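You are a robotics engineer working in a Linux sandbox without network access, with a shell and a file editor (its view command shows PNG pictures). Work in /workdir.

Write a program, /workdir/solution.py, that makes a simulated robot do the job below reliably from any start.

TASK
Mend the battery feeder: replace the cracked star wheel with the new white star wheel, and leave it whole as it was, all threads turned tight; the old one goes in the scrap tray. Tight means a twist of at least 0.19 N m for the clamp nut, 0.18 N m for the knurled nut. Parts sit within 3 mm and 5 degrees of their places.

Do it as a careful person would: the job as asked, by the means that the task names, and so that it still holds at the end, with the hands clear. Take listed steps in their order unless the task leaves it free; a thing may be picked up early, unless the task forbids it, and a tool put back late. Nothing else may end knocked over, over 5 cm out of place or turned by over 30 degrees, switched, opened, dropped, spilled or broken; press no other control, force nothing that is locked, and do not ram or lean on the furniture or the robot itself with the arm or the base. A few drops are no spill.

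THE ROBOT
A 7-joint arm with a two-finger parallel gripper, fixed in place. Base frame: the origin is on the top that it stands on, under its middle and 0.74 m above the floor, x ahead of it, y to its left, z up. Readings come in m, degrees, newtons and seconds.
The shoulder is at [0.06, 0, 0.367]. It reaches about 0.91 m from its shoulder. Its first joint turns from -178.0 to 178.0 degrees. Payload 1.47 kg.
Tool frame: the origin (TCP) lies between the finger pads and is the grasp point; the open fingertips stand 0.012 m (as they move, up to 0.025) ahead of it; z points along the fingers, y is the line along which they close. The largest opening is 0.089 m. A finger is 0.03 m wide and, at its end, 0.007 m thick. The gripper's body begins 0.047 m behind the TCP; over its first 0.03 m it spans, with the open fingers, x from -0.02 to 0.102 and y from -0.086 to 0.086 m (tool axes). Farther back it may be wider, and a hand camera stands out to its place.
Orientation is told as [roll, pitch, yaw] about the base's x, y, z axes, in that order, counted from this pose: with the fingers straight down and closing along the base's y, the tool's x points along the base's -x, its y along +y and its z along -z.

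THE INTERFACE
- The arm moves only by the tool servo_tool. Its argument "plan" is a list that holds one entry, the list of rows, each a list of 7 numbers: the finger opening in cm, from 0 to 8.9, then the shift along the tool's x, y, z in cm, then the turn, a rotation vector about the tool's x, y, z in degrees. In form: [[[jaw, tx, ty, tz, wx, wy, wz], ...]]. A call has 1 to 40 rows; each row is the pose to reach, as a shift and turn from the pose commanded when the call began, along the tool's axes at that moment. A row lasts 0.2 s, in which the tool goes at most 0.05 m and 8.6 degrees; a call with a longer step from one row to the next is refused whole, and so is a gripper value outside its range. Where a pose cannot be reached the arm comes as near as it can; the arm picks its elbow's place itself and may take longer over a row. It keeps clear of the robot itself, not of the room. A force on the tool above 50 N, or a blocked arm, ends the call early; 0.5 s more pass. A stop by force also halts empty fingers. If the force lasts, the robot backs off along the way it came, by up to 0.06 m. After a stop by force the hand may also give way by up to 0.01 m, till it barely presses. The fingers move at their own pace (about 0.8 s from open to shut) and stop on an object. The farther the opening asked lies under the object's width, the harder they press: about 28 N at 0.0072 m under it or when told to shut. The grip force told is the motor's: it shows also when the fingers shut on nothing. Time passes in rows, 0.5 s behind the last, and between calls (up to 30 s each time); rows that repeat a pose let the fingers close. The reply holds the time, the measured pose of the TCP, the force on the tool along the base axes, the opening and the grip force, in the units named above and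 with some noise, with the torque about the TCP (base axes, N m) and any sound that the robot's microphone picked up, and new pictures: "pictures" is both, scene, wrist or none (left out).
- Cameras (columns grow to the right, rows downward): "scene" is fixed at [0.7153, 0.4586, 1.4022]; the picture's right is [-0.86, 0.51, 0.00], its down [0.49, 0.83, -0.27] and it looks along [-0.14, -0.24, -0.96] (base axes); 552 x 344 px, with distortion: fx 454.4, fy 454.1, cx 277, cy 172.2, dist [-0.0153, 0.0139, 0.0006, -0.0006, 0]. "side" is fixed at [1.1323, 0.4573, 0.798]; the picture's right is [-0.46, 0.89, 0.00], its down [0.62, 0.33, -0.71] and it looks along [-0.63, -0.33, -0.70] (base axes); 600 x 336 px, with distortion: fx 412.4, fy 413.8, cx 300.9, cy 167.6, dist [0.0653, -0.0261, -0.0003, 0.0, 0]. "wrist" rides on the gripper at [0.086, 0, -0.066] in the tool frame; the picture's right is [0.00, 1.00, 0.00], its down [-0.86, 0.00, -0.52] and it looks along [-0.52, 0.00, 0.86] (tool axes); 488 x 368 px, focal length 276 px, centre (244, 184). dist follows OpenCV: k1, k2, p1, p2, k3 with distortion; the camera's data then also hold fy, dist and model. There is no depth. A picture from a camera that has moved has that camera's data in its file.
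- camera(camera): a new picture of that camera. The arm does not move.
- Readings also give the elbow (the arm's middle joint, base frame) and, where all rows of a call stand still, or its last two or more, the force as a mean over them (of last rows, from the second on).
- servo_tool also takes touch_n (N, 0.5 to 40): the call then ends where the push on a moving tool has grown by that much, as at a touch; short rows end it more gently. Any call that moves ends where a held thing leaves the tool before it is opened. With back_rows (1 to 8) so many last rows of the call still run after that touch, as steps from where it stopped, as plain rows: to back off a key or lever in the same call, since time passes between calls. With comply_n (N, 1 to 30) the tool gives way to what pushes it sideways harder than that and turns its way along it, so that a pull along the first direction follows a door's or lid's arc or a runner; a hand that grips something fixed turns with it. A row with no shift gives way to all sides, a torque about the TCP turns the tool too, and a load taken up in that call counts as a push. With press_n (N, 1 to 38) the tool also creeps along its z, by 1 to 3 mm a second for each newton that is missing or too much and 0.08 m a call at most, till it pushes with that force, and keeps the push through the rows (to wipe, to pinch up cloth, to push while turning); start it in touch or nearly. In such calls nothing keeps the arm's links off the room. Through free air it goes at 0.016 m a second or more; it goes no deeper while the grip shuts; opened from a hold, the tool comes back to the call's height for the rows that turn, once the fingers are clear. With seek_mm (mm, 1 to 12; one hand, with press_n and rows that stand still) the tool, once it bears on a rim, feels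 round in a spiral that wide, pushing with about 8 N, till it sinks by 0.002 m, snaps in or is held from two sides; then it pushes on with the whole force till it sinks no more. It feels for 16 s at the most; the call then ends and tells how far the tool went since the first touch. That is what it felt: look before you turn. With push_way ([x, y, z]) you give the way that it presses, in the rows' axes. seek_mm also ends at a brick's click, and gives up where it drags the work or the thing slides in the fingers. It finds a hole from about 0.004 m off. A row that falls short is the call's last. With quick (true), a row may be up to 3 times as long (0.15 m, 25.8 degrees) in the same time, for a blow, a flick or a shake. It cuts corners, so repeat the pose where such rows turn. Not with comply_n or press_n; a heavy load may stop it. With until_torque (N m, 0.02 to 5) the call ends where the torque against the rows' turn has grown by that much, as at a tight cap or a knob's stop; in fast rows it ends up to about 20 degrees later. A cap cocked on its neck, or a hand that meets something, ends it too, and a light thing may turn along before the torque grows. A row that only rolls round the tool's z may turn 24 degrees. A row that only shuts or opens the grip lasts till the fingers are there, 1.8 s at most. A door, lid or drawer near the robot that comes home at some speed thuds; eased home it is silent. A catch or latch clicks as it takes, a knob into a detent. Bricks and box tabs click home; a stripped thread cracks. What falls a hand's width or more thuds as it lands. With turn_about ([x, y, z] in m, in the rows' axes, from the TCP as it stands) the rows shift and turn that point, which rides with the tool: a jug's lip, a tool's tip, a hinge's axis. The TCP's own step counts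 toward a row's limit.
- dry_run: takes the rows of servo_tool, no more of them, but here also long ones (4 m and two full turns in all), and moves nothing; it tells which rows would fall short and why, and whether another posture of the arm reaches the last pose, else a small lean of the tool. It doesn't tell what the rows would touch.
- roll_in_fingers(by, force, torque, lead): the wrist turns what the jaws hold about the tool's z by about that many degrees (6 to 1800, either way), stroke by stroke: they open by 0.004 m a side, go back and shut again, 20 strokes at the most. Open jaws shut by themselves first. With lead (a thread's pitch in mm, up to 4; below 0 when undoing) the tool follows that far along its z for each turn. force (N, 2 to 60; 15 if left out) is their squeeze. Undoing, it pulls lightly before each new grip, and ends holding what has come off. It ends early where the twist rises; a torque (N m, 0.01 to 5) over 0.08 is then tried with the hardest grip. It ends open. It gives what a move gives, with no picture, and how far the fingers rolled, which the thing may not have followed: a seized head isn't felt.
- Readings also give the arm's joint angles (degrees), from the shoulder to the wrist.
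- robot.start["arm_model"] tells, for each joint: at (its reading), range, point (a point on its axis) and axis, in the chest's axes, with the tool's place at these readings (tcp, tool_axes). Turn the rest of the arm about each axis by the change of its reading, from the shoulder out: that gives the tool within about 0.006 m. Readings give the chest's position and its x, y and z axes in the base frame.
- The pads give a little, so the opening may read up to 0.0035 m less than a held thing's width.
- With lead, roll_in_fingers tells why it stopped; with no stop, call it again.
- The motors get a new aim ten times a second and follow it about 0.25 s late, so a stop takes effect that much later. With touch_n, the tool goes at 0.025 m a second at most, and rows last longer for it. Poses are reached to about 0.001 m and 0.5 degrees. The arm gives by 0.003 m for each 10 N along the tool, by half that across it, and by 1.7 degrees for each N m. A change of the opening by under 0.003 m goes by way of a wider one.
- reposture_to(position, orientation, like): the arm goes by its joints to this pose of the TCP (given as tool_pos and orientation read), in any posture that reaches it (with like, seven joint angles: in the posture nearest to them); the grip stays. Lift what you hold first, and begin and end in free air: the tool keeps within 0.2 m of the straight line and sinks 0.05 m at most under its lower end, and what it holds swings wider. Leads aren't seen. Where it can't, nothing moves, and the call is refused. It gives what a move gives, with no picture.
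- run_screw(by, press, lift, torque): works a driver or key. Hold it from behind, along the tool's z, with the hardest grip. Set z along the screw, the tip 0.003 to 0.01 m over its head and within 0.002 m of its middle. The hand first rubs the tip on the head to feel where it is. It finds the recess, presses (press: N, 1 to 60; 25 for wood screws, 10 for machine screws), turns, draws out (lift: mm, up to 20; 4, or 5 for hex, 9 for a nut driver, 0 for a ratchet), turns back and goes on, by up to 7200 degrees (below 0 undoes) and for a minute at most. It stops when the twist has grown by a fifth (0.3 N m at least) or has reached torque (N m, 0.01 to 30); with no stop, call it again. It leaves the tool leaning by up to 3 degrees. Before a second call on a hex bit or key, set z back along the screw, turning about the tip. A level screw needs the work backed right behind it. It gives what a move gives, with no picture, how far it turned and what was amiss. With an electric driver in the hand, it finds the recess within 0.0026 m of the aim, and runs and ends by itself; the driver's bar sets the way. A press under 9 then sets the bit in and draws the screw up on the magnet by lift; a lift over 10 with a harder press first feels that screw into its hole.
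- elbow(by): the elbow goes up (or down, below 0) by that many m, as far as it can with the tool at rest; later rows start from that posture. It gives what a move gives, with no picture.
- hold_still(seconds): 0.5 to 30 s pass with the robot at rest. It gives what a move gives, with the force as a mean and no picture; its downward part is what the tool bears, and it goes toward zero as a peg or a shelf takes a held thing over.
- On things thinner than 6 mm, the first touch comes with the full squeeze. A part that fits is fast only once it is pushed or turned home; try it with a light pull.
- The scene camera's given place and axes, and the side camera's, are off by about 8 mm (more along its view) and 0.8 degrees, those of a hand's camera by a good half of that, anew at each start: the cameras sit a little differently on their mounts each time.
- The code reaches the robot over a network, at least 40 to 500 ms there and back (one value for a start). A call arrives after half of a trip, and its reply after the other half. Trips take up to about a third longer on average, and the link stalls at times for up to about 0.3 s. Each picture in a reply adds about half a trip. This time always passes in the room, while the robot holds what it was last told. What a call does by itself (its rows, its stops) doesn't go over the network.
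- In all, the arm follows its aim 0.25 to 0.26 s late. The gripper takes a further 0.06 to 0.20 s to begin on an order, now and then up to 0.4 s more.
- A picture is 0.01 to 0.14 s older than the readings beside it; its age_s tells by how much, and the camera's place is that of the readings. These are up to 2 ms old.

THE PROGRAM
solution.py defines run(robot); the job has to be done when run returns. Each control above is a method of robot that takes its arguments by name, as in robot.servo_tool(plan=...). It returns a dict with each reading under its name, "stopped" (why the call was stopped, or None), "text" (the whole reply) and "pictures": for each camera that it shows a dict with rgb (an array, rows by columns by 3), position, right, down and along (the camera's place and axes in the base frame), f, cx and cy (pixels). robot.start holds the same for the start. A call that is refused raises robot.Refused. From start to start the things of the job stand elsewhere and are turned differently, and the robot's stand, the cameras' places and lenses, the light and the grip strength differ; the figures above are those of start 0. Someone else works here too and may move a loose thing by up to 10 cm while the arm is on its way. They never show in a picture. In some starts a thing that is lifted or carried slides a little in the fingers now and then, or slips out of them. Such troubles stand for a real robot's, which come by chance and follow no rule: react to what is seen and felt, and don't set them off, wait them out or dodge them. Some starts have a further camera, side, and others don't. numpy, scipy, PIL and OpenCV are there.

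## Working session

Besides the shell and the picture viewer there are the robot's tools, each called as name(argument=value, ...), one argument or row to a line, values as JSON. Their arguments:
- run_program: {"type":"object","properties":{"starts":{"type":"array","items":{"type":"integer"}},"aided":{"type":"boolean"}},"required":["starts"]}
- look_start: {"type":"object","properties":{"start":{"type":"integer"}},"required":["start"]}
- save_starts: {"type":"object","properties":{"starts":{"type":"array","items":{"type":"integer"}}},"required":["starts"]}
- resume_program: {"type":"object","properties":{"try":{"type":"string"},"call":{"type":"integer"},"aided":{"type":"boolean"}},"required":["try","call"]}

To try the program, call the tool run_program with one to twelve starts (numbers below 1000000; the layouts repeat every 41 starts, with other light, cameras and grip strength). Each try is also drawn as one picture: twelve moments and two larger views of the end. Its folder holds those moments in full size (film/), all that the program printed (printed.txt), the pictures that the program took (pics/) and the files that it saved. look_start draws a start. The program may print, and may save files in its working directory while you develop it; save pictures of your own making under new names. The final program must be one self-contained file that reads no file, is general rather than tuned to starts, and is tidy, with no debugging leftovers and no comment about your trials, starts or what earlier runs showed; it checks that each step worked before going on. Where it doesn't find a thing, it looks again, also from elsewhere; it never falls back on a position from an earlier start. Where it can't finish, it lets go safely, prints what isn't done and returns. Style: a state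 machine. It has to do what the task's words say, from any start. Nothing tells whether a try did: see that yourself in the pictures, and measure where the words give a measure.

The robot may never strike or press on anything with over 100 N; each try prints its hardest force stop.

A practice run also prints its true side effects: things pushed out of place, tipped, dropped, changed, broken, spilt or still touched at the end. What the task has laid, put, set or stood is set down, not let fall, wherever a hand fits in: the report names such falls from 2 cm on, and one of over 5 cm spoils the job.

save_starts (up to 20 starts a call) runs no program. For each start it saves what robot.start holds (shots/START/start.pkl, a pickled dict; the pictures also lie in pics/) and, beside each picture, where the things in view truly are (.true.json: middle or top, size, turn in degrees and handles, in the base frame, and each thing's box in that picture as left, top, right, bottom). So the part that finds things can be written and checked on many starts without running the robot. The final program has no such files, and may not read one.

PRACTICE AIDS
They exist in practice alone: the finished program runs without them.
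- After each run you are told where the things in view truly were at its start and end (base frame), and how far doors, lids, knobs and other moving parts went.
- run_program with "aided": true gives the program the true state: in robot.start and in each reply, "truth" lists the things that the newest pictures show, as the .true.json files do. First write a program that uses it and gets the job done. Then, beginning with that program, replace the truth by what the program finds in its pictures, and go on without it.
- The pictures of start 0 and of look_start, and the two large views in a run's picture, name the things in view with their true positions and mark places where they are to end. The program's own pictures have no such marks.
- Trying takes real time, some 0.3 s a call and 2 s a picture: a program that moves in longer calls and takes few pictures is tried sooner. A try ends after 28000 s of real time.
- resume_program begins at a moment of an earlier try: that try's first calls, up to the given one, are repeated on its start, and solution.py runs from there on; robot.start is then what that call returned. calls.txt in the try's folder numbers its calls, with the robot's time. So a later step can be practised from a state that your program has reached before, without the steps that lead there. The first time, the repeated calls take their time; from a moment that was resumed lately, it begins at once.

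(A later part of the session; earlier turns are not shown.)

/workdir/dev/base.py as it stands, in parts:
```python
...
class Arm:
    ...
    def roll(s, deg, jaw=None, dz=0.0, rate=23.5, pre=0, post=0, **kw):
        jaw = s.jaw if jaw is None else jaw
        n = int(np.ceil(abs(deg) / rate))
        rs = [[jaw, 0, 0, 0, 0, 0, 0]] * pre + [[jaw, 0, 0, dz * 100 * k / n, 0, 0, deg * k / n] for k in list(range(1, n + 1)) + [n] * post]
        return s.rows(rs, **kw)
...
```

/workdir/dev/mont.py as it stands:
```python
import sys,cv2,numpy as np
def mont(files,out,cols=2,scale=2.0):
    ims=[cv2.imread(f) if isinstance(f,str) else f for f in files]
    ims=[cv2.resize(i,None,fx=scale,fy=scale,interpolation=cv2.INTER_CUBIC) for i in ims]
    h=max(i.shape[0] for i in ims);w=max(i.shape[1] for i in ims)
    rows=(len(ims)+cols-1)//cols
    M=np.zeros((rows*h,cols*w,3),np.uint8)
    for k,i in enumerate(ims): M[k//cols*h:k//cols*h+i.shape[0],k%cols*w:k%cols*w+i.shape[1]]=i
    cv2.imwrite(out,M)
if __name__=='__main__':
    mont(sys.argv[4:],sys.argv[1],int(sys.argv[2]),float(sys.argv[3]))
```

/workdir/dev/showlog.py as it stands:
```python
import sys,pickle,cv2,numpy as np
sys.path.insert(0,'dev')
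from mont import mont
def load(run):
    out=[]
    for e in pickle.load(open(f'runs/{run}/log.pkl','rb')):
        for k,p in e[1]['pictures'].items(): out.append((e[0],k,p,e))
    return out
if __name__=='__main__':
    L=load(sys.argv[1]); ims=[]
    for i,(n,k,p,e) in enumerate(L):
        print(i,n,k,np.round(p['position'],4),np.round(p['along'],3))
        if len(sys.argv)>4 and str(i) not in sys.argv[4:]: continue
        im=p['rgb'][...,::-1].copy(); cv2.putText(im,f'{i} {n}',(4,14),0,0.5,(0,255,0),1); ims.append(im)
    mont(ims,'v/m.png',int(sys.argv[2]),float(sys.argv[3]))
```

View /workdir/v/m.png

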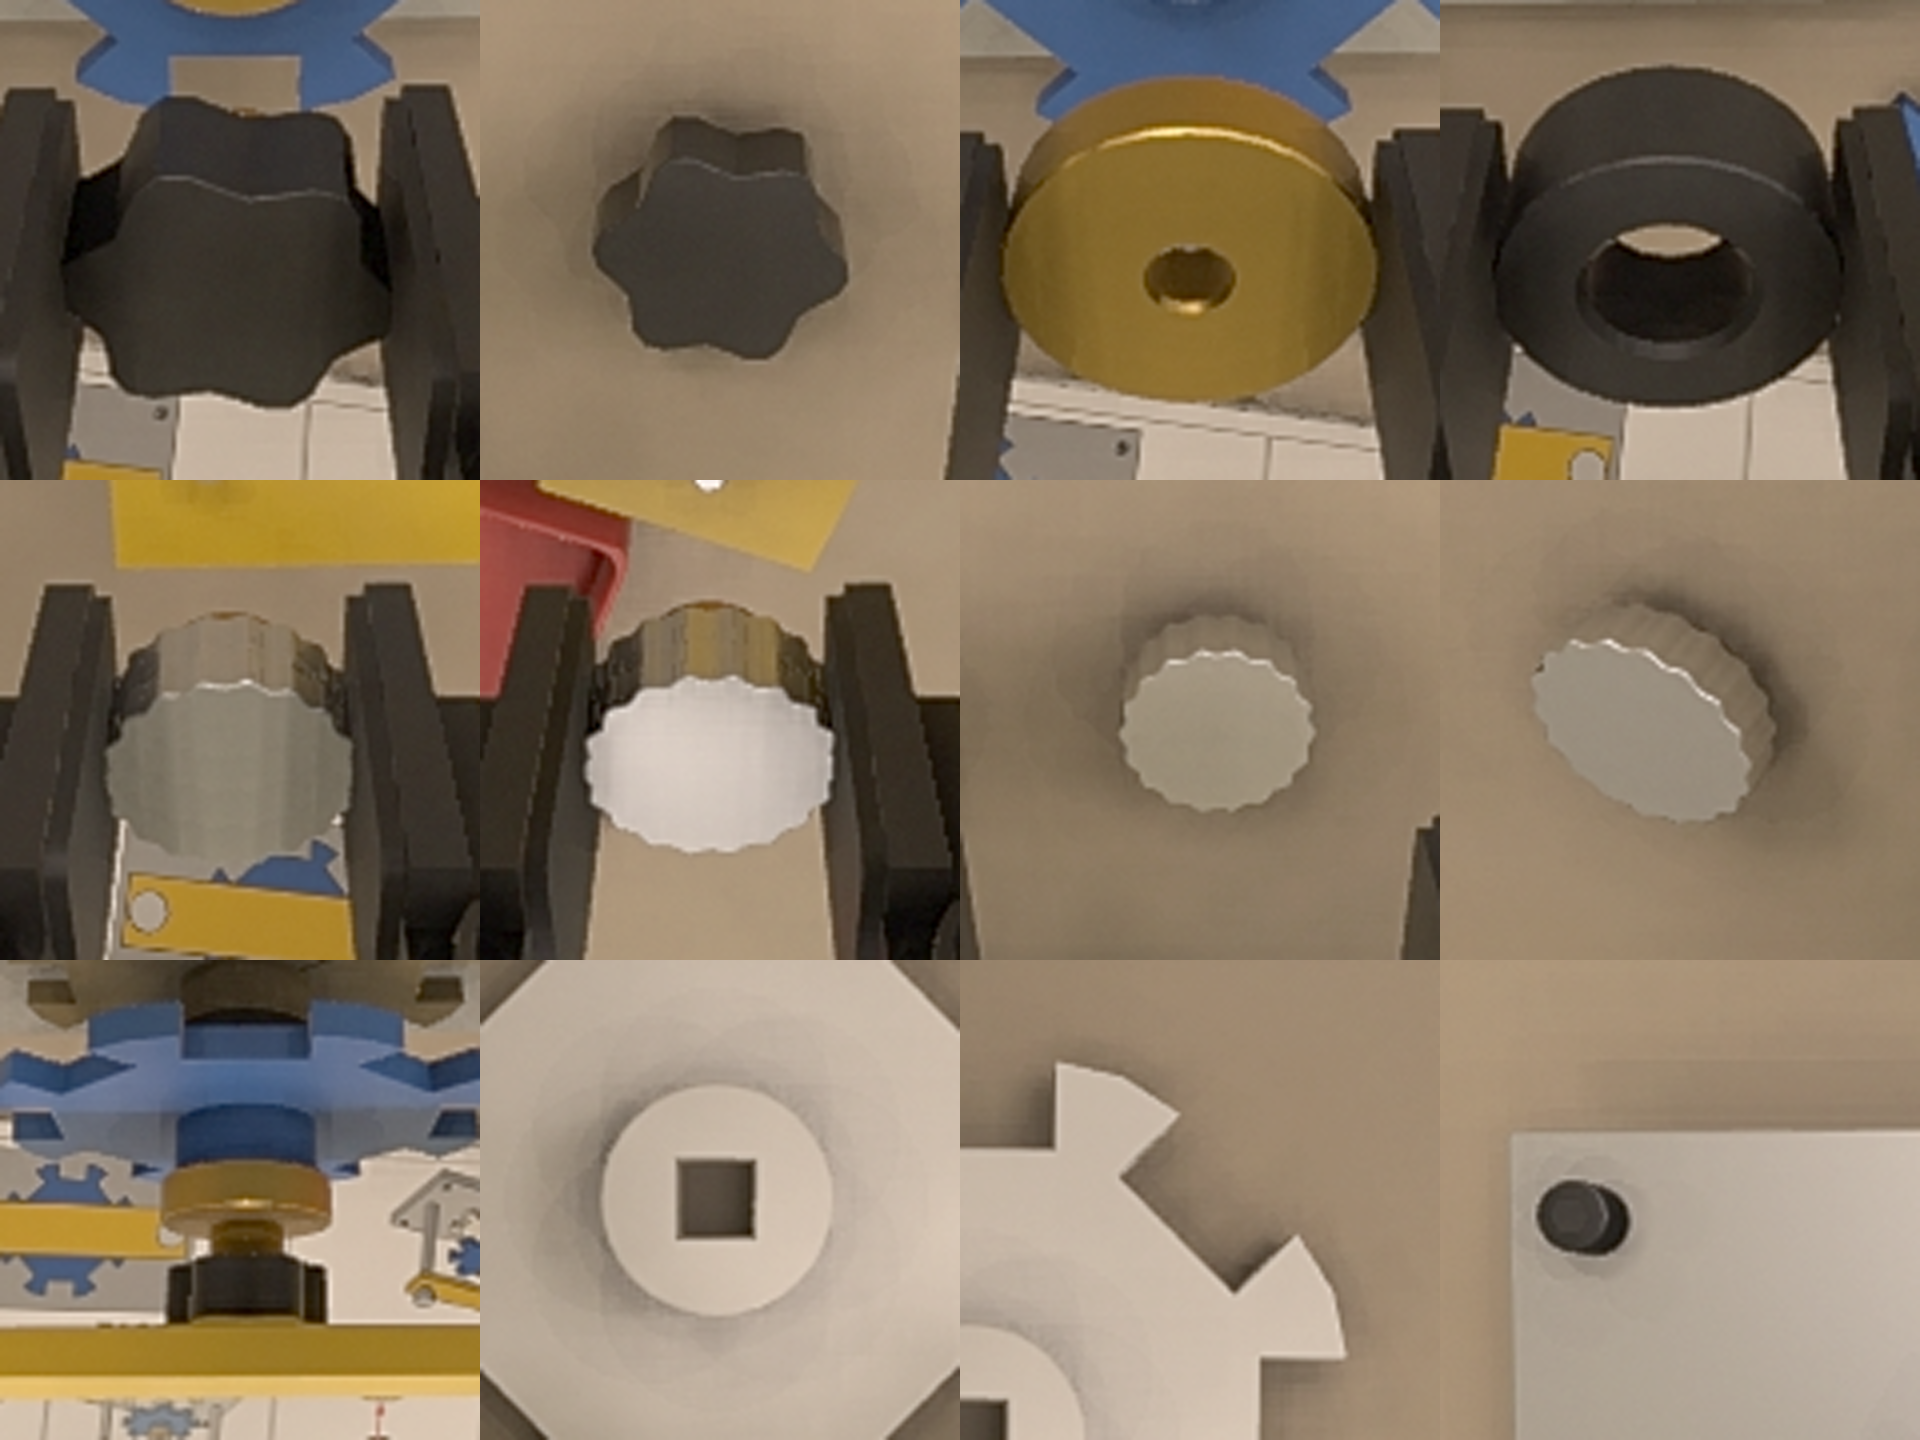

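```bash
mkdir -p /workdir/dev/src; cd /workdir; cat > dev/src/a_geometry.py <<'E'
"""Mend the battery feeder: strip it, scrap the cracked star wheel, rebuild it with the white one.

The hand camera is calibrated on the feeder. Every part is measured by fitting its edges to a
picture, both before it is gripped and while it is held. A state machine drives the steps.
Lengths are in m and angles in degrees. A pose is a 4 x 4 matrix.
"""
import cv2
import numpy as np
from scipy.spatial.transform import Rotation

MM = 0.001
UP = np.array([0.0, 0.0, 1.0])


# ---------------------------------------------------------------- poses

def pose(place=(0, 0, 0), turn=(0, 0, 0)):
    """The pose with this origin and this rotation vector."""
    result = np.eye(4)
    result[:3, :3] = Rotation.from_rotvec(turn, degrees=True).as_matrix()
    result[:3, 3] = place
    return result


def upright(x, y, z=0.0, yaw=0.0):
    return pose((x, y, z), (0, 0, yaw))


def inverse(frame):
    return np.linalg.inv(frame)


def apply(frame, points):
    return np.asarray(points, float) @ frame[:3, :3].T + frame[:3, 3]


def shifted(frame, by):
    """The pose moved along the base axes."""
    return pose(by) @ frame


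def turn_of(frame):
    return Rotation.from_matrix(frame[:3, :3]).as_rotvec(degrees=True)


def bearing(vector):
    return float(np.degrees(np.arctan2(vector[1], vector[0])))


def yaw_of(frame):
    return bearing(frame[:3, 0])


def lean_of(frame):
    return float(np.degrees(np.arccos(np.clip(frame[2, 2], -1, 1))))


def wrap(angle, period=360.0):
    return (angle + period / 2) % period - period / 2


def gap(one, other):
    """Level distance between the origins of two poses."""
    return float(np.linalg.norm(one[:2, 3] - other[:2, 3]))


# ---------------------------------------------------------------- shapes

def ring(radius, lobes=0, depth=0.0, count=72):
    """A round outline; with lobes, one that dips by depth between them."""
    angle = np.linspace(0, 2 * np.pi, count, endpoint=False)
    reach = radius - depth * (1 - np.cos(lobes * angle)) / 2
    return np.stack([reach * np.cos(angle), reach * np.sin(angle)], 1)


def box(length, width):
    return np.array([[1, -1], [1, 1], [-1, 1], [-1, -1]]) * [length / 2, width / 2]


def star(tip, corner, floor, half):
    """A wheel with eight straight pockets, the first one on the x axis."""
    sector = np.array([[corner, -half, 0], [floor, -half, 0], [floor, half, 0], [corner, half, 0],
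                       [tip * np.cos(np.pi / 8), tip * np.sin(np.pi / 8), 0]])
    return np.vstack([apply(upright(0, 0, 0, 45 * k), sector)[:, :2] for k in range(8)])


class Solid:
    """An upright prism, or a hole of that shape. Sizes are given in mm."""
    CELL = 0.5 * MM

    def __init__(self, outline, foot, top, at=(0, 0), hole=False, step=2.0, traced=True):
        self.outline = (outline + at) * MM
        self.foot, self.top, self.hole, self.traced = foot * MM, top * MM, hole, traced
        points, normals = [], []
        for start, end in zip(self.outline, np.roll(self.outline, -1, 0)):
            length = np.linalg.norm(end - start)
            count = max(1, round(length / (step * MM)))
            along = (end - start) / length
            points += [start + along * length * (k + 0.5) / count for k in range(count)]
            normals += [[along[1], -along[0]]] * count
        self.points, self.normals = np.array(points), np.array(normals) * (-1 if hole else 1)
        self.corner = self.outline.min(0) - 6 * MM
        size = ((self.outline.max(0) - self.corner + 6 * MM) / self.CELL).astype(int)
        inside = np.zeros(size[::-1], np.uint8)
        corners = np.round((self.outline - self.corner) / self.CELL * 16).astype(np.int32)
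        cv2.fillPoly(inside, [corners], 1, shift=4)
        self.depth = self.CELL * (cv2.distanceTransform(inside, cv2.DIST_L2, 5)
                                  - cv2.distanceTransform(1 - inside, cv2.DIST_L2, 5))

    def covers(self, xy, margin=0.0):
        cell = np.round((xy - self.corner) / self.CELL).astype(int)
        column = np.clip(cell[..., 0], 0, self.depth.shape[1] - 1)
        row = np.clip(cell[..., 1], 0, self.depth.shape[0] - 1)
        return self.depth[row, column] > -margin

    def hides(self, points, eye, margin):
        """Which of the points lie behind this solid, as seen from the eye."""
        levels = np.linspace(self.foot, self.top, 2 + int((self.top - self.foot) / (3 * MM)))
        ray = eye - points
        share = (levels - points[:, 2:]) / (ray[:, 2:] + 1e-9)
        crossing = points[:, None, :2] + share[..., None] * ray[:, None, :2]
        ahead = (share > 0) & (share < 1) & (np.abs(levels - points[:, 2:]) > 1.5 * MM)
        return (self.covers(crossing, margin) & ahead).any(1)

    def edges(self, eye, focal):
        """Points, tangents and weights of the rims that show clearly from the eye."""
        near, far = (self.top, self.foot) if eye[2] > self.top else (self.foot, self.top)
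        sight = eye - np.c_[self.points, np.full(len(self.points), near)]
        distance = np.linalg.norm(sight, axis=1)
        wall = (sight[:, :2] * self.normals).sum(1) * (self.top - self.foot) * focal / distance ** 2
        tangents = np.c_[-self.normals[:, 1], self.normals[:, 0], np.zeros(len(wall))]
        rims = [(near, wall < 0.5, 1.0), (near, wall > 3, 0.4)]
        if not self.hole:
            rims.append((far, wall > 3, 0.4))
        return np.vstack([np.c_[self.points, np.full(len(wall), z), tangents,
                                np.full(len(wall), weight)][shown] for z, shown, weight in rims])


def hidden(points, eye, shape, frame, margin):
    """Which points of the base frame a shape at this pose hides from the eye."""
    local = inverse(frame)
    points, eye = apply(local, points), apply(local, eye)
    result = np.zeros(len(points), bool)
    for solid in shape:
        if not solid.hole:
            result |= solid.hides(points, eye, margin)
    return result
E
cat > dev/src/c_vision.py <<'E'


# ---------------------------------------------------------------- pictures

class View:
    """A picture with its camera. A hand camera's view knows the tool's pose and the opening."""

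    def __init__(self, picture, tool=None, width=None):
        self.rgb = np.asarray(picture["rgb"], np.float32)
        self.smooth = cv2.GaussianBlur(self.rgb, (0, 0), 0.6)
        self.given = np.eye(4)
        axes = np.array([picture["right"], picture["down"], picture["along"]]).T
        self.given[:3, :3] = Rotation.from_matrix(axes).as_matrix()
        self.given[:3, 3] = picture["position"]
        self.camera = self.given
        self.focal = np.array([picture["f"], picture.get("fy", picture["f"])])
        self.centre = np.array([picture["cx"], picture["cy"]]) - 0.5
        self.distortion = picture.get("dist")
        self.tool, self.width = tool, width
        self.clear = np.zeros(self.rgb.shape[:2], np.uint8)
        self.set_mount(np.eye(4), 12)

    def set_mount(self, mount, margin):
        """Correct the camera's pose, and mask the fingers with a margin in pixels."""
        self.camera = self.given @ mount
        self.clear[3:-3, 3:-3] = 1
        if self.tool is None:
            return
        tip = fingertip(self.width)
        for side in (-1, 1):
            corners = [[x * MM, side * (self.width / 2 + y * MM), tip - back * MM]
                       for x in (-15, 15) for y, back in FINGER_PROFILE]
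            pixels = np.round(self.project(apply(self.tool, corners))).astype(np.int32)
            hull = cv2.convexHull(pixels)
            cv2.fillPoly(self.clear, [hull], 0)
            cv2.polylines(self.clear, [hull], True, 0, 2 * margin)

    @property
    def eye(self):
        return self.camera[:3, 3]

    def project(self, points, camera=None):
        local = apply(inverse(self.camera if camera is None else camera), points)
        flat = np.clip(local[..., :2] / np.maximum(local[..., 2:], 1e-4), -3, 3)
        if self.distortion is not None:
            k1, k2, p1, p2, k3 = self.distortion
            x, y = flat[..., 0], flat[..., 1]
            r2 = np.minimum(x * x + y * y, 1.0)
            gain = 1 + r2 * (k1 + r2 * (k2 + r2 * k3))
            flat = np.stack([x * gain + 2 * p1 * x * y + p2 * (r2 + 2 * x * x),
                             y * gain + p1 * (r2 + 2 * y * y) + 2 * p2 * x * y], -1)
        return flat * self.focal + self.centre

    def sample(self, pixels, image=None):
        grid = np.asarray(pixels, np.float32)
        grid = grid[:, None] if grid.ndim == 2 else grid
        values = cv2.remap(self.smooth if image is None else image, grid, None, cv2.INTER_LINEAR)
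        return values[:, 0] if np.ndim(pixels) == 2 else values

    def shows(self, pixels):
        return self.sample(pixels, self.clear) > 0


class Trace:
    """The visible edges of a shape in one view, each paired with the picture's nearest edge."""

    def __init__(self, view, shape, frame, others, reach):
        eye = apply(inverse(frame), view.eye)
        rims = np.vstack([solid.edges(eye, view.focal[0]) for solid in shape if solid.traced])
        points = apply(frame, rims[:, :3])
        shown = view.shows(view.project(points)) & ~hidden(points, view.eye, shape, frame, -0.8 * MM)
        for other, place in others:
            shown &= ~hidden(points, view.eye, other, place, 1.5 * MM)
        self.view, self.points, self.weight = view, rims[shown, :3], rims[shown, 6]
        self.seen = float(shown.mean())
        self.normal = self.target = np.zeros((0, 2))
        self.strength = np.zeros(0)
        if shown.any():
            self.match(frame, rims[shown, 3:6], reach)

    def match(self, frame, tangents, reach):
        pixels = self.view.project(apply(frame, self.points))
        along = self.view.project(apply(frame, self.points + 0.1 * MM * tangents)) - pixels
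        along /= np.linalg.norm(along, axis=1, keepdims=True) + 1e-9
        self.normal = np.stack([along[:, 1], -along[:, 0]], 1)
        offsets = np.arange(-reach - 1, reach + 1.01, 0.5)
        line = pixels[:, None] + offsets[:, None] * self.normal[:, None]
        profile = sum(self.view.sample(line + k * along[:, None]) for k in (-1, 0, 1)) / 3
        slope = np.linalg.norm(profile[:, 2:] - profile[:, :-2], axis=2)
        slope /= np.linalg.norm(profile[:, 1:-1], axis=2) + 60
        before, here, after = slope[:, :-2], slope[:, 1:-1], slope[:, 2:]
        offsets = offsets[2:-2]
        peaks = np.where((here >= before) & (here > after), here, 0)
        best = (np.sqrt(peaks) * np.exp(-0.5 * (offsets / reach) ** 2)).argmax(1)
        pick = np.arange(len(best)), best
        bend = np.maximum(2 * here[pick] - before[pick] - after[pick], 1e-6)
        offset = offsets[best] + np.clip(0.25 * (after[pick] - before[pick]) / bend, -0.5, 0.5)
        self.target = pixels + offset[:, None] * self.normal
        self.strength = peaks[pick] ** 2 / (peaks[pick] ** 2 + 0.035 ** 2)

    def misses(self, frame, camera=None):
        pixels = self.view.project(apply(frame, self.points), camera)
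        return ((pixels - self.target) * self.normal).sum(1)

    def support(self, frame):
        """The share of the visible outline that lies on an edge in the picture."""
        if len(self.points) < 12:
            return 0.0
        near = np.exp(-0.5 * (self.misses(frame) / 0.9) ** 2)
        return float(np.average(near * self.strength, weights=self.weight))


def solve(misses, weights, start, spread, scale):
    """Robust least squares; spread tells how far each unknown is expected to be from zero."""
    values, spread = np.array(start, float), np.asarray(spread, float)
    steps = np.diag(spread) * 1e-3
    base = misses(values)
    slopes = np.stack([misses(values + step) - base for step in steps], 1) * 1e3
    change = np.zeros(len(values))
    for _ in range(6):
        weight = weights / (1 + ((base + slopes @ change) / scale) ** 2) ** 2
        normal = slopes.T @ (slopes * weight[:, None]) + np.eye(len(values))
        change = -np.linalg.solve(normal, slopes.T @ (weight * base) + values / spread)
    return values + change * spread


def fit(views, shape, place_of, spread, others=(), reaches=(4, 3, 2, 1.5, 1.5)):
    """Fit a shape whose pose is place_of(unknowns). Returns the pose and its support."""
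    values = np.zeros(len(spread))
    for reach in reaches:
        traces = [Trace(view, shape, place_of(values), others, reach) for view in views]
        weights = np.concatenate([trace.weight * trace.strength for trace in traces])
        values = solve(lambda v: np.concatenate([trace.misses(place_of(v)) for trace in traces]),
                       weights, values, spread, 0.6 * reach)
    frame = place_of(values)
    return frame, max(trace.support(frame) for trace in traces)
E
cat > dev/fitdims.py <<'E'
import sys,pickle,numpy as np,cv2
sys.path.insert(0,'dev')
from showlog import load
from mont import mont
exec(open('dev/src/a_geometry.py').read())
FINGER_PROFILE=[(0,0),(8,0),(0,42),(24,42),(60,62),(8,62)]
def fingertip(w): return 0.012+np.sqrt(0.055**2-(0.035465-(0.0889-w)/2)**2)-0.042039
exec(open('dev/src/c_vision.py').read())
def toolpose(r):
    T=np.eye(4); T[:3,:3]=Rotation.from_euler('xyz',r['orientation'],degrees=True).as_matrix()@np.diag([-1.,1,-1]); T[:3,3]=r['tool_pos']; return T
NOM=np.eye(4); NOM[:3,:3]=np.array([[0,1,0],[-0.8561,0,-0.5168],[-0.5168,0,0.8561]]).T; NOM[:3,3]=[0.0865,0,-0.0665]
def mk(run,i,w=None):
    n,k,p,e=load(run)[i]
    v=View(p); v.tool=v.given@inverse(NOM); v.width=w if w is not None else e[2]['width']; v.set_mount(np.eye(4),8); v.truth=e[1].get('truth'); return v
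def draw(v,trs,sc=2):
    im=cv2.resize(v.rgb[...,::-1].astype(np.uint8),None,fx=sc,fy=sc,interpolation=cv2.INTER_CUBIC)
    m=cv2.resize(v.clear,None,fx=sc,fy=sc,interpolation=cv2.INTER_NEAREST); im[m==0]=im[m==0]//2+np.array([60,0,60],np.uint8)
    for t,F in trs:
        if not len(t.points): continue
        for p,r,s in zip(v.project(apply(F,t.points)),t.misses(F),t.strength):
            c=(0,255,0) if abs(r)<0.6 and s>.4 else (0,0,255)
            cv2.circle(im,tuple(np.round(((p+.5)*sc-.5)*16).astype(int)),12,c,-1,cv2.LINE_AA,4)
    return im
if __name__=='__main__':
    D0=dict(pl=250,pw=150,ph=12,sx=110,sy=60,sr=5,sh=16,tip=62.5,cor=59.5,flo=46,half=13,th=8,hub=18,sq=12.6,bl=236,bw=48)
    def shapes(d):
        plate=[Solid(box(d['pl'],d['pw']),0,d['ph'],step=3)]+[Solid(ring(d['sr'],count=16),d['ph'],d['sh'],(a*d['sx'],b*d['sy'])) for a in(-1,1) for b in(-1,1)]+[Solid(ring(8),12,115,(a*102,0),traced=False) for a in (-1,1)]
        wheel=[Solid(star(d['tip'],d['cor'],d['flo'],d['half']),0,d['th']),Solid(ring(d['hub'],count=48),d['th'],22),Solid(box(d['sq'],d['sq']),0,22,hole=True)]
        bar=[Solid(box(d['bl'],d['bw']),0,10,step=3)]
        nut=[Solid(ring(14),0,19,traced=False)]
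        return dict(plate=plate,wheel=wheel,bar=bar,nut=nut,top=[Solid(ring(21),0,33,traced=False)])
    Fd=upright(.5,.13,0,180)
    full=[('plate',Fd),('wheel',Fd@upright(0,0,.020)),('wheel',Fd@upright(0,0,.058)),('bar',Fd@upright(0,0,.115)),('nut',Fd@upright(.102,0,.125)),('nut',Fd@upright(-.102,0,.125)),('top',Fd@upright(0,0,.08)),('wheel',upright(.256,.161,0,179))]
    V=[(mk('003_start0',i,.0889),full) for i in range(7)]
    V+=[(mk('009_start0',i),full[:3]+full[6:]) for i in (3,6)]+[(mk('009_start0',12),full[:2]),(mk('010_start0',0),full[:2]),(mk('010_start0',3),full[:1]),(mk('010_start0',4),full[:1])]
    keys=list(D0); x=np.zeros(6+3+len(keys)+3); spread=np.array([.005]*3+[1]*3+[.002,.002,2]+[3]*len(keys)+[1e-3,1e-3,1e-3])
    for reach in (10,8,6,5,4,3,3,2,2,1.5,1.5,1.5):
        d={k:D0[k]+x[9+j] for j,k in enumerate(keys)}; S=shapes(d); M=pose(x[:3],x[3:6])
        Sd={k:shapes({**d,k:d[k]+1e-3}) for k in keys}
        T=[]
        for v,items in V:
            v.set_mount(M,4)
            for j,(n,F) in enumerate(items):
                if n in('nut','top'): continue
                W=(j==len(items)-1 and n=='wheel' and F[2,3]==0)
                Fw=F@upright(x[6],x[7],0,x[8]) if W else F
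                t=Trace(v,S[n],Fw,[(S[m],G) for l,(m,G) in enumerate(items) if l!=j],reach)
                if not len(t.points): continue
                allp=lambda s: np.vstack([np.c_[q.points,np.full(len(q.points),z)] for q in s if q.traced for z in (q.top,q.foot)])
                A=allp(S[n]); idx=np.argmin(((t.points[:,None]-A[None])**2).sum(2),1)
                dP=np.stack([((allp(Sd[k][n])-A)[idx]/1e-3 if len(allp(Sd[k][n]))==len(A) else 0*t.points) for k in keys],-1)
                T.append((t,F,W,dP,t.points.copy(),n,Fw))
        x0=x.copy()
        def mis(y):
            out=[]
            for t,F,W,dP,P,n,_ in T:
                t.points=P+dP@(y[9:-3]-x0[9:-3]); f0,c0=t.view.focal.copy(),t.view.centre.copy()
                t.view.focal=f0*(1+y[-3]*float(sys.argv[1])); 
                out.append(t.misses(F@upright(y[6],y[7],0,y[8]) if W else F,t.view.given@pose(y[:3],y[3:6]))); t.view.focal=f0; t.points=P
            return np.concatenate(out)
        w=np.concatenate([t[0].weight*t[0].strength for t in T])
        x=solve(mis,w,x,spread,.6*reach); r=mis(x)
        print(reach,np.round(x[:3]*1000,2),np.round(x[3:6],3),'med',np.round(np.median(abs(r)),3),np.round(x[6:9],4),x[-3])
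    print({k:round(D0[k]+x[9+j],2) for j,k in enumerate(keys)})
    for v,_ in V: print([(t[5],round(t[0].support(t[6]),2),round(float(np.median(abs(t[0].misses(t[6])))),2)) for t in T if t[0].view is v])
    mont([draw(v,[(t[0],t[6]) for t in T if t[0].view is v]) for v,_ in [V[k] for k in (1,3,5,8,10,12)]],'v/m.png',2,1.0)
E
time python3 dev/fitdims.py 0
```

```text
10 [ 1.98  1.39 -5.65] [ 0.213 -0.13   0.454] med 0.523 [-0.0008  0.      0.2152] 0.0
8 [ 2.11  1.33 -7.47] [ 0.16  -0.12   0.463] med 0.402 [-8.00e-04 -1.00e-04  3.46e-01] 0.0
6 [ 2.08  1.36 -7.62] [ 0.159 -0.111  0.469] med 0.365 [-8.000e-04 -1.000e-04  3.543e-01] 0.0
5 [ 2.09  1.4  -7.63] [ 0.168 -0.114  0.467] med 0.349 [-8.000e-04 -1.000e-04  3.292e-01] 0.0
4 [ 2.09  1.39 -7.69] [ 0.166 -0.112  0.466] med 0.332 [-8.00e-04 -1.00e-04  3.28e-01] 0.0
3 [ 2.09  1.39 -7.68] [ 0.163 -0.113  0.466] med 0.324 [-8.000e-04 -1.000e-04  3.262e-01] 0.0
3 [ 2.09  1.38 -7.68] [ 0.163 -0.114  0.467] med 0.326 [-8.000e-04 -1.000e-04  3.248e-01] 0.0
2 [ 2.1   1.38 -7.63] [ 0.159 -0.116  0.472] med 0.317 [-8.000e-04 -1.000e-04  3.218e-01] 0.0
2 [ 2.09  1.38 -7.62] [ 0.158 -0.116  0.473] med 0.317 [-8.000e-04 -1.000e-04  3.219e-01] 0.0
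1.5 [ 2.1   1.38 -7.57] [ 0.156 -0.118  0.478] med 0.312 [-8.000e-04 -1.000e-04  3.178e-01] 0.0
1.5 [ 2.09  1.39 -7.57] [ 0.157 -0.116  0.479] med 0.315 [-0.0008 -0.      0.3146] 0.0
1.5 [ 2.09  1.39 -7.56] [ 0.157 -0.117  0.479] med 0.315 [-0.0008 -0.      0.3159] 0.0
{'pl': np.float64(248.75), 'pw': np.float64(149.04), 'ph': np.float64(13.11), 'sx': np.float64(111.83), 'sy': np.float64(61.85), 'sr': np.float64(4.57), 'sh': np.float64(17.9), 'tip': np.float64(64.73), 'cor': np.float64(62.16), 'flo': np.float64(47.87), 'half': np.float64(13.77), 'th': np.float64(7.9), 'hub': np.float64(17.64), 'sq': np.float64(12.37), 'bl': np.float64(234.8), 'bw': np.float64(47.62)}
[('plate', 0.9, 0.34), ('wheel', 0.89, 0.2), ('wheel', 0.88, 0.31), ('bar', 0.8, 0.43)]
[('plate', 0.66, 0.5), ('wheel', 0.95, 0.14)]
[('plate', 0.94, 0.22), ('wheel', 0.0, 0.08), ('wheel', 0.87, 0.22), ('bar', 0.79, 0.37), ('wheel', 0.93, 0.25)]
[('plate', 0.83, 0.41), ('wheel', 0.9, 0.36), ('wheel', 0.83, 0.44), ('bar', 0.74, 0.56), ('wheel', 0.67, 0.75)]
[('plate', 0.9, 0.28), ('wheel', 0.73, 0.37), ('wheel', 0.83, 0.31), ('bar', 0.81, 0.39), ('wheel', 0.86, 0.32)]
[('plate', 0.88, 0.24), ('wheel', 0.72, 0.25), ('wheel', 0.84, 0.28), ('bar', 0.83, 0.29), ('wheel', 0.84, 0.31)]
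[('plate', 0.55, 0.57), ('wheel', 0.8, 0.3), ('wheel', 0.81, 0.3), ('bar', 0.79, 0.45), ('wheel', 0.8, 0.29)]
[('plate', 0.84, 0.29), ('wheel', 0.82, 0.41), ('wheel', 0.84, 0.33), ('wheel', 0.88, 0.38)]
[('plate', 0.86, 0.2), ('wheel', 0.84, 0.3), ('wheel', 0.87, 0.29), ('wheel', 0.84, 0.37)]
[('plate', 0.82, 0.21), ('wheel', 0.77, 0.2)]
[('plate', 0.72, 0.44), ('wheel', 0.65, 0.56)]
[('plate', 0.86, 0.16)]
[('plate', 0.58, 0.42)]
real	0m29.435s
user	0m28.785s
sys	0m0.632s
```

View /workdir/v/m.png

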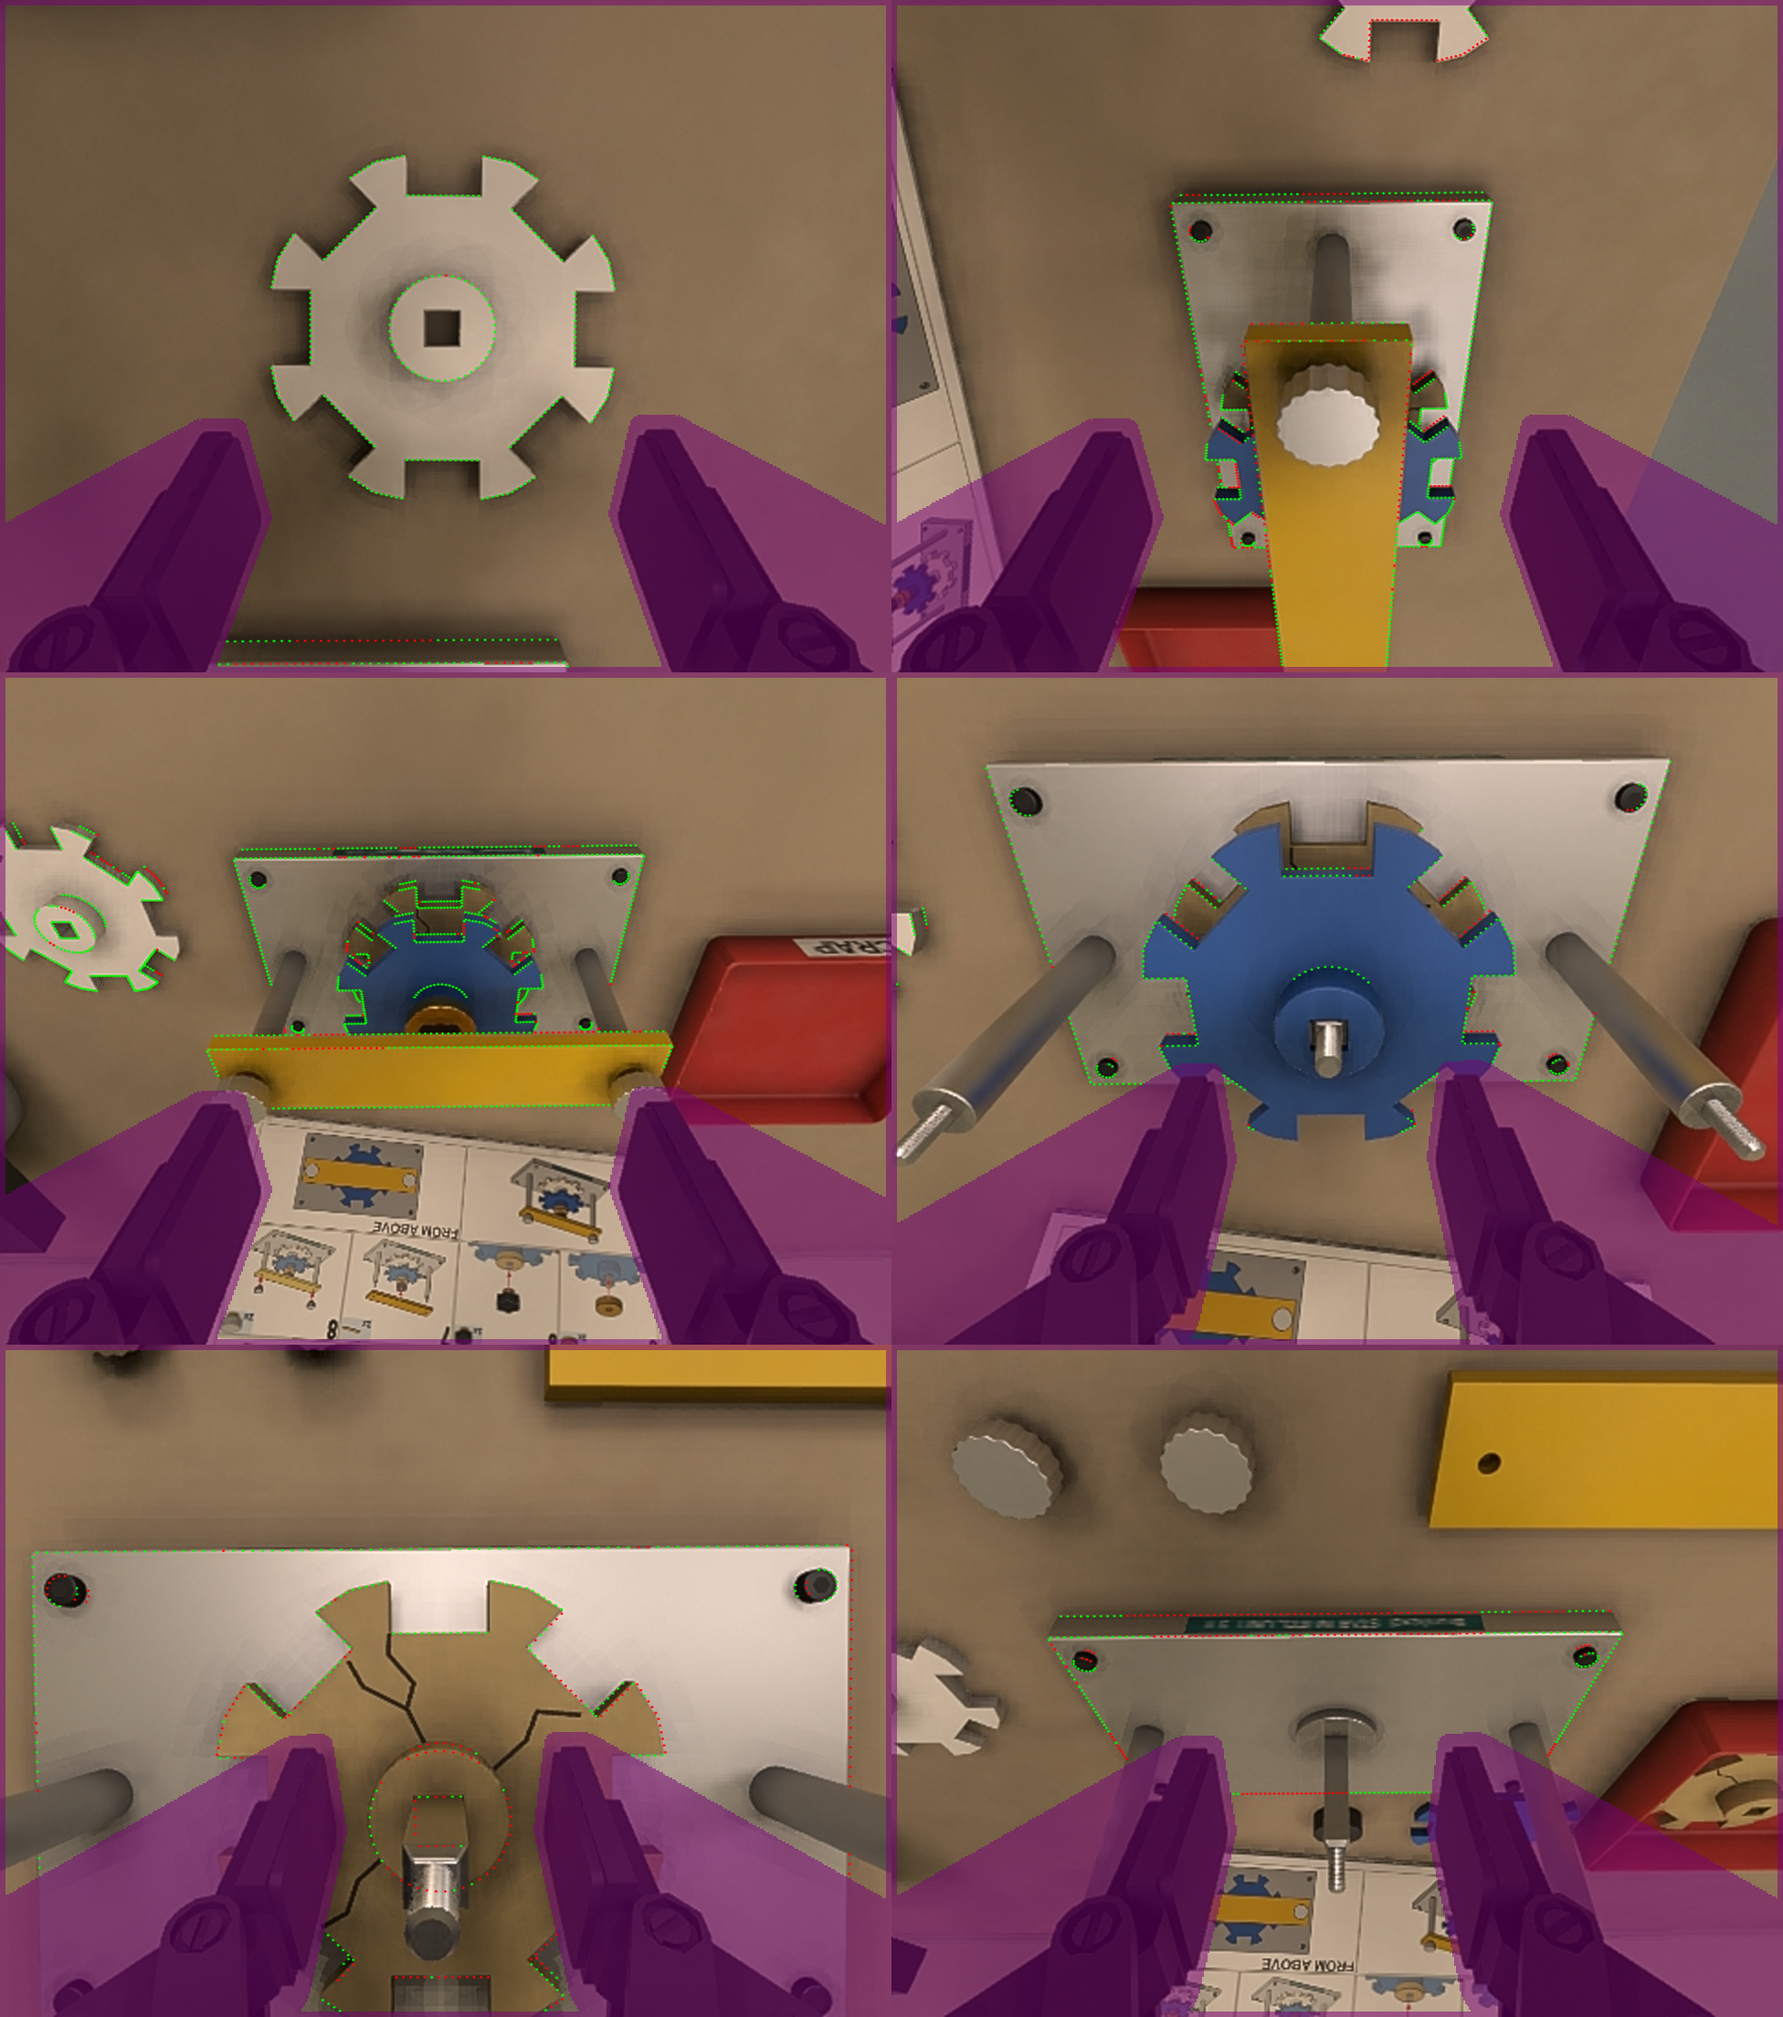

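```bash
cd /workdir; cat > dev/fit2.py <<'E'
import sys; sys.path.insert(0,'dev')
from fitdims import *
plate=[Solid(box(250,150),0,12,step=3)]+[Solid(ring(4.6,count=16),12,17.5,(a*112,b*62)) for a in(-1,1) for b in(-1,1)]+[Solid(ring(8),12,115,(a*102,0),traced=False) for a in (-1,1)]
wheel=[Solid(star(65,62.45,48,13.8),0,8),Solid(ring(18,count=48),8,22),Solid(box(12.5,12.5),0,22,hole=True)]
S=dict(plate=plate,wheel=wheel,bar=[Solid(box(236,48),0,10,step=3)],nut=[Solid(ring(14),0,19,traced=False)],top=[Solid(ring(21),0,33,traced=False)])
Fd=upright(.5,.13,0,180)
full=[('plate',Fd),('wheel',Fd@upright(0,0,.020)),('wheel',Fd@upright(0,0,.058)),('bar',Fd@upright(0,0,.115)),('nut',Fd@upright(.102,0,.125)),('nut',Fd@upright(-.102,0,.125)),('top',Fd@upright(0,0,.08))]
V=[(mk('003_start0',i,.0889),full) for i in (0,2,3,4,5,6)]
V+=[(mk('009_start0',i),full[:3]+full[6:]) for i in (3,6)]+[(mk('009_start0',12),full[:2]),(mk('010_start0',0),full[:2])]
for mode in (0,1):
  for v,items in V:
    x=np.array([2.1e-3,1.4e-3,-8e-3,.16,-.12,.47,0,0]); f0=np.array([275.9,275.9])
    def setup(y):
        v.focal=f0*(1+y[6]); v.distortion=[y[7],0,0,0,0]; return v.given@pose(y[:3],y[3:6])
    for reach in (4,3,2,1.5,1.5):
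        v.camera=setup(x); T=[]
        for j,(n,F) in enumerate(items):
            if n in('nut','top'): continue
            T.append((Trace(v,S[n],F,[(S[m],G) for l,(m,G) in enumerate(items) if l!=j],reach),F))
        T=[t for t in T if len(t[0].points)]
        def mis(y):
            c=setup(y); return np.concatenate([t.misses(F,c) for t,F in T])
        x=solve(mis,np.concatenate([t.weight*t.strength for t,F in T]),x,[.02]*3+[2]*3+[.05*mode+1e-6]*2,.6*reach)
    print(np.round(x[:3]*1000,2),np.round(x[3:6],2),np.round(x[6:],4),'med',np.round(np.median(abs(mis(x))),3))
E
python3 dev/fit2.py; python3 - <<'E'
import sys; sys.path.insert(0,'/workdir/dev')
import os; os.chdir('/workdir')
from fitdims import *
for n,k,p,e in load('009_start0'):
    v=View(p); D=inverse(toolpose(e[2])@NOM)@v.given
    print(n,np.round(D[:3,3]*1000,2),np.round(turn_of(D),2),p['age_s'])
E
```

```text
[ 1.61  4.   -9.45] [ 0.44 -0.1   0.38] [-0. -0.] med 0.176
[ 1.53  0.88 -9.22] [ 0.09 -0.05  0.37] [0. 0.] med 0.177
[ 1.46  0.06 -9.09] [-0.07 -0.06  0.42] [-0.  0.] med 0.243
[ 2.27  1.29 -8.49] [ 0.05 -0.09  0.33] [0. 0.] med 0.16
[ 1.24  1.6  -8.43] [0.22 0.03 0.45] [0. 0.] med 0.284
[ 2.08 -0.42 -7.61] [-0.16 -0.05  0.53] [0. 0.] med 0.381
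[ 2.21  1.46 -7.69] [ 0.19 -0.06  0.38] [0. 0.] med 0.293
[ 1.91  1.17 -7.95] [ 0.15 -0.03  0.39] [0. 0.] med 0.33
[ 1.93  1.19 -7.56] [ 0.08 -0.04  0.42] [0. 0.] med 0.292
[ 2.32  0.18 -8.  ] [-0.29 -0.06  0.38] [0. 0.] med 0.35
[ 1.59  3.56 -4.31] [ 0.38 -0.1   0.38] [-0.0104 -0.0136] med 0.171
[  1.57   0.89 -10.45] [ 0.09 -0.06  0.37] [0.0017 0.019 ] med 0.16
[ 1.47 -0.02 -9.12] [-0.09 -0.06  0.42] [-0.0009  0.0081] med 0.234
[  1.68   1.45 -10.29] [0.08 0.01 0.33] [0.0034 0.0127] med 0.153
[  1.34   1.52 -12.01] [0.21 0.02 0.45] [0.0093 0.0175] med 0.252
[  1.66  -2.76 -16.64] [-0.61  0.02  0.48] [0.0306 0.0228] med 0.357
[ 2.13  2.1  -9.64] [ 0.35 -0.05  0.39] [0.0047 0.0152] med 0.212
[  1.97   1.76 -10.28] [ 0.29 -0.05  0.41] [0.0071 0.0141] med 0.173
[ 2.    2.19 -9.78] [ 0.37 -0.06  0.41] [0.0054 0.0164] med 0.186
[  2.17   1.14 -12.14] [ 0.04 -0.01  0.38] [0.0227 0.0098] med 0.206
off [ 0.49 -0.19  0.12] [0.   0.03 0.04] 0.107
held [ 0.04 -0.31 -0.37] [-0.04 -0.05 -0.02] 0.129
placed [ 0.3  -0.41 -0.07] [ 0.01 -0.05 -0.03] 0.116
disc [-0.3  -0.35 -0.16] [ 0.04 -0.02 -0.02] 0.127
held [ 0.   -0.16 -0.28] [ 0.03 -0.01 -0.06] 0.114
placed [ 0.02 -0.45 -0.04] [-0.03 -0.07 -0.05] 0.118
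blue [ 0.1  -0.34 -0.21] [-0.03  0.02 -0.  ] 0.114
held [ 0.02 -0.38  0.24] [-0.05 -0.09 -0.06] 0.118
placed [-0.17 -0.41  0.1 ] [-0.06 -0.06 -0.07] 0.122
spacer [-0.28 -0.48 -0.17] [-0.05  0.02 -0.03] 0.102
held [-0.05 -0.44 -0.21] [ 0.02  0.01 -0.04] 0.13
placed [ 0.25 -0.13 -0.14] [ 0.02 -0.02 -0.06] 0.114
cracked [-0.25 -0.28 -0.47] [ 0.04  0.01 -0.05] 0.123
```

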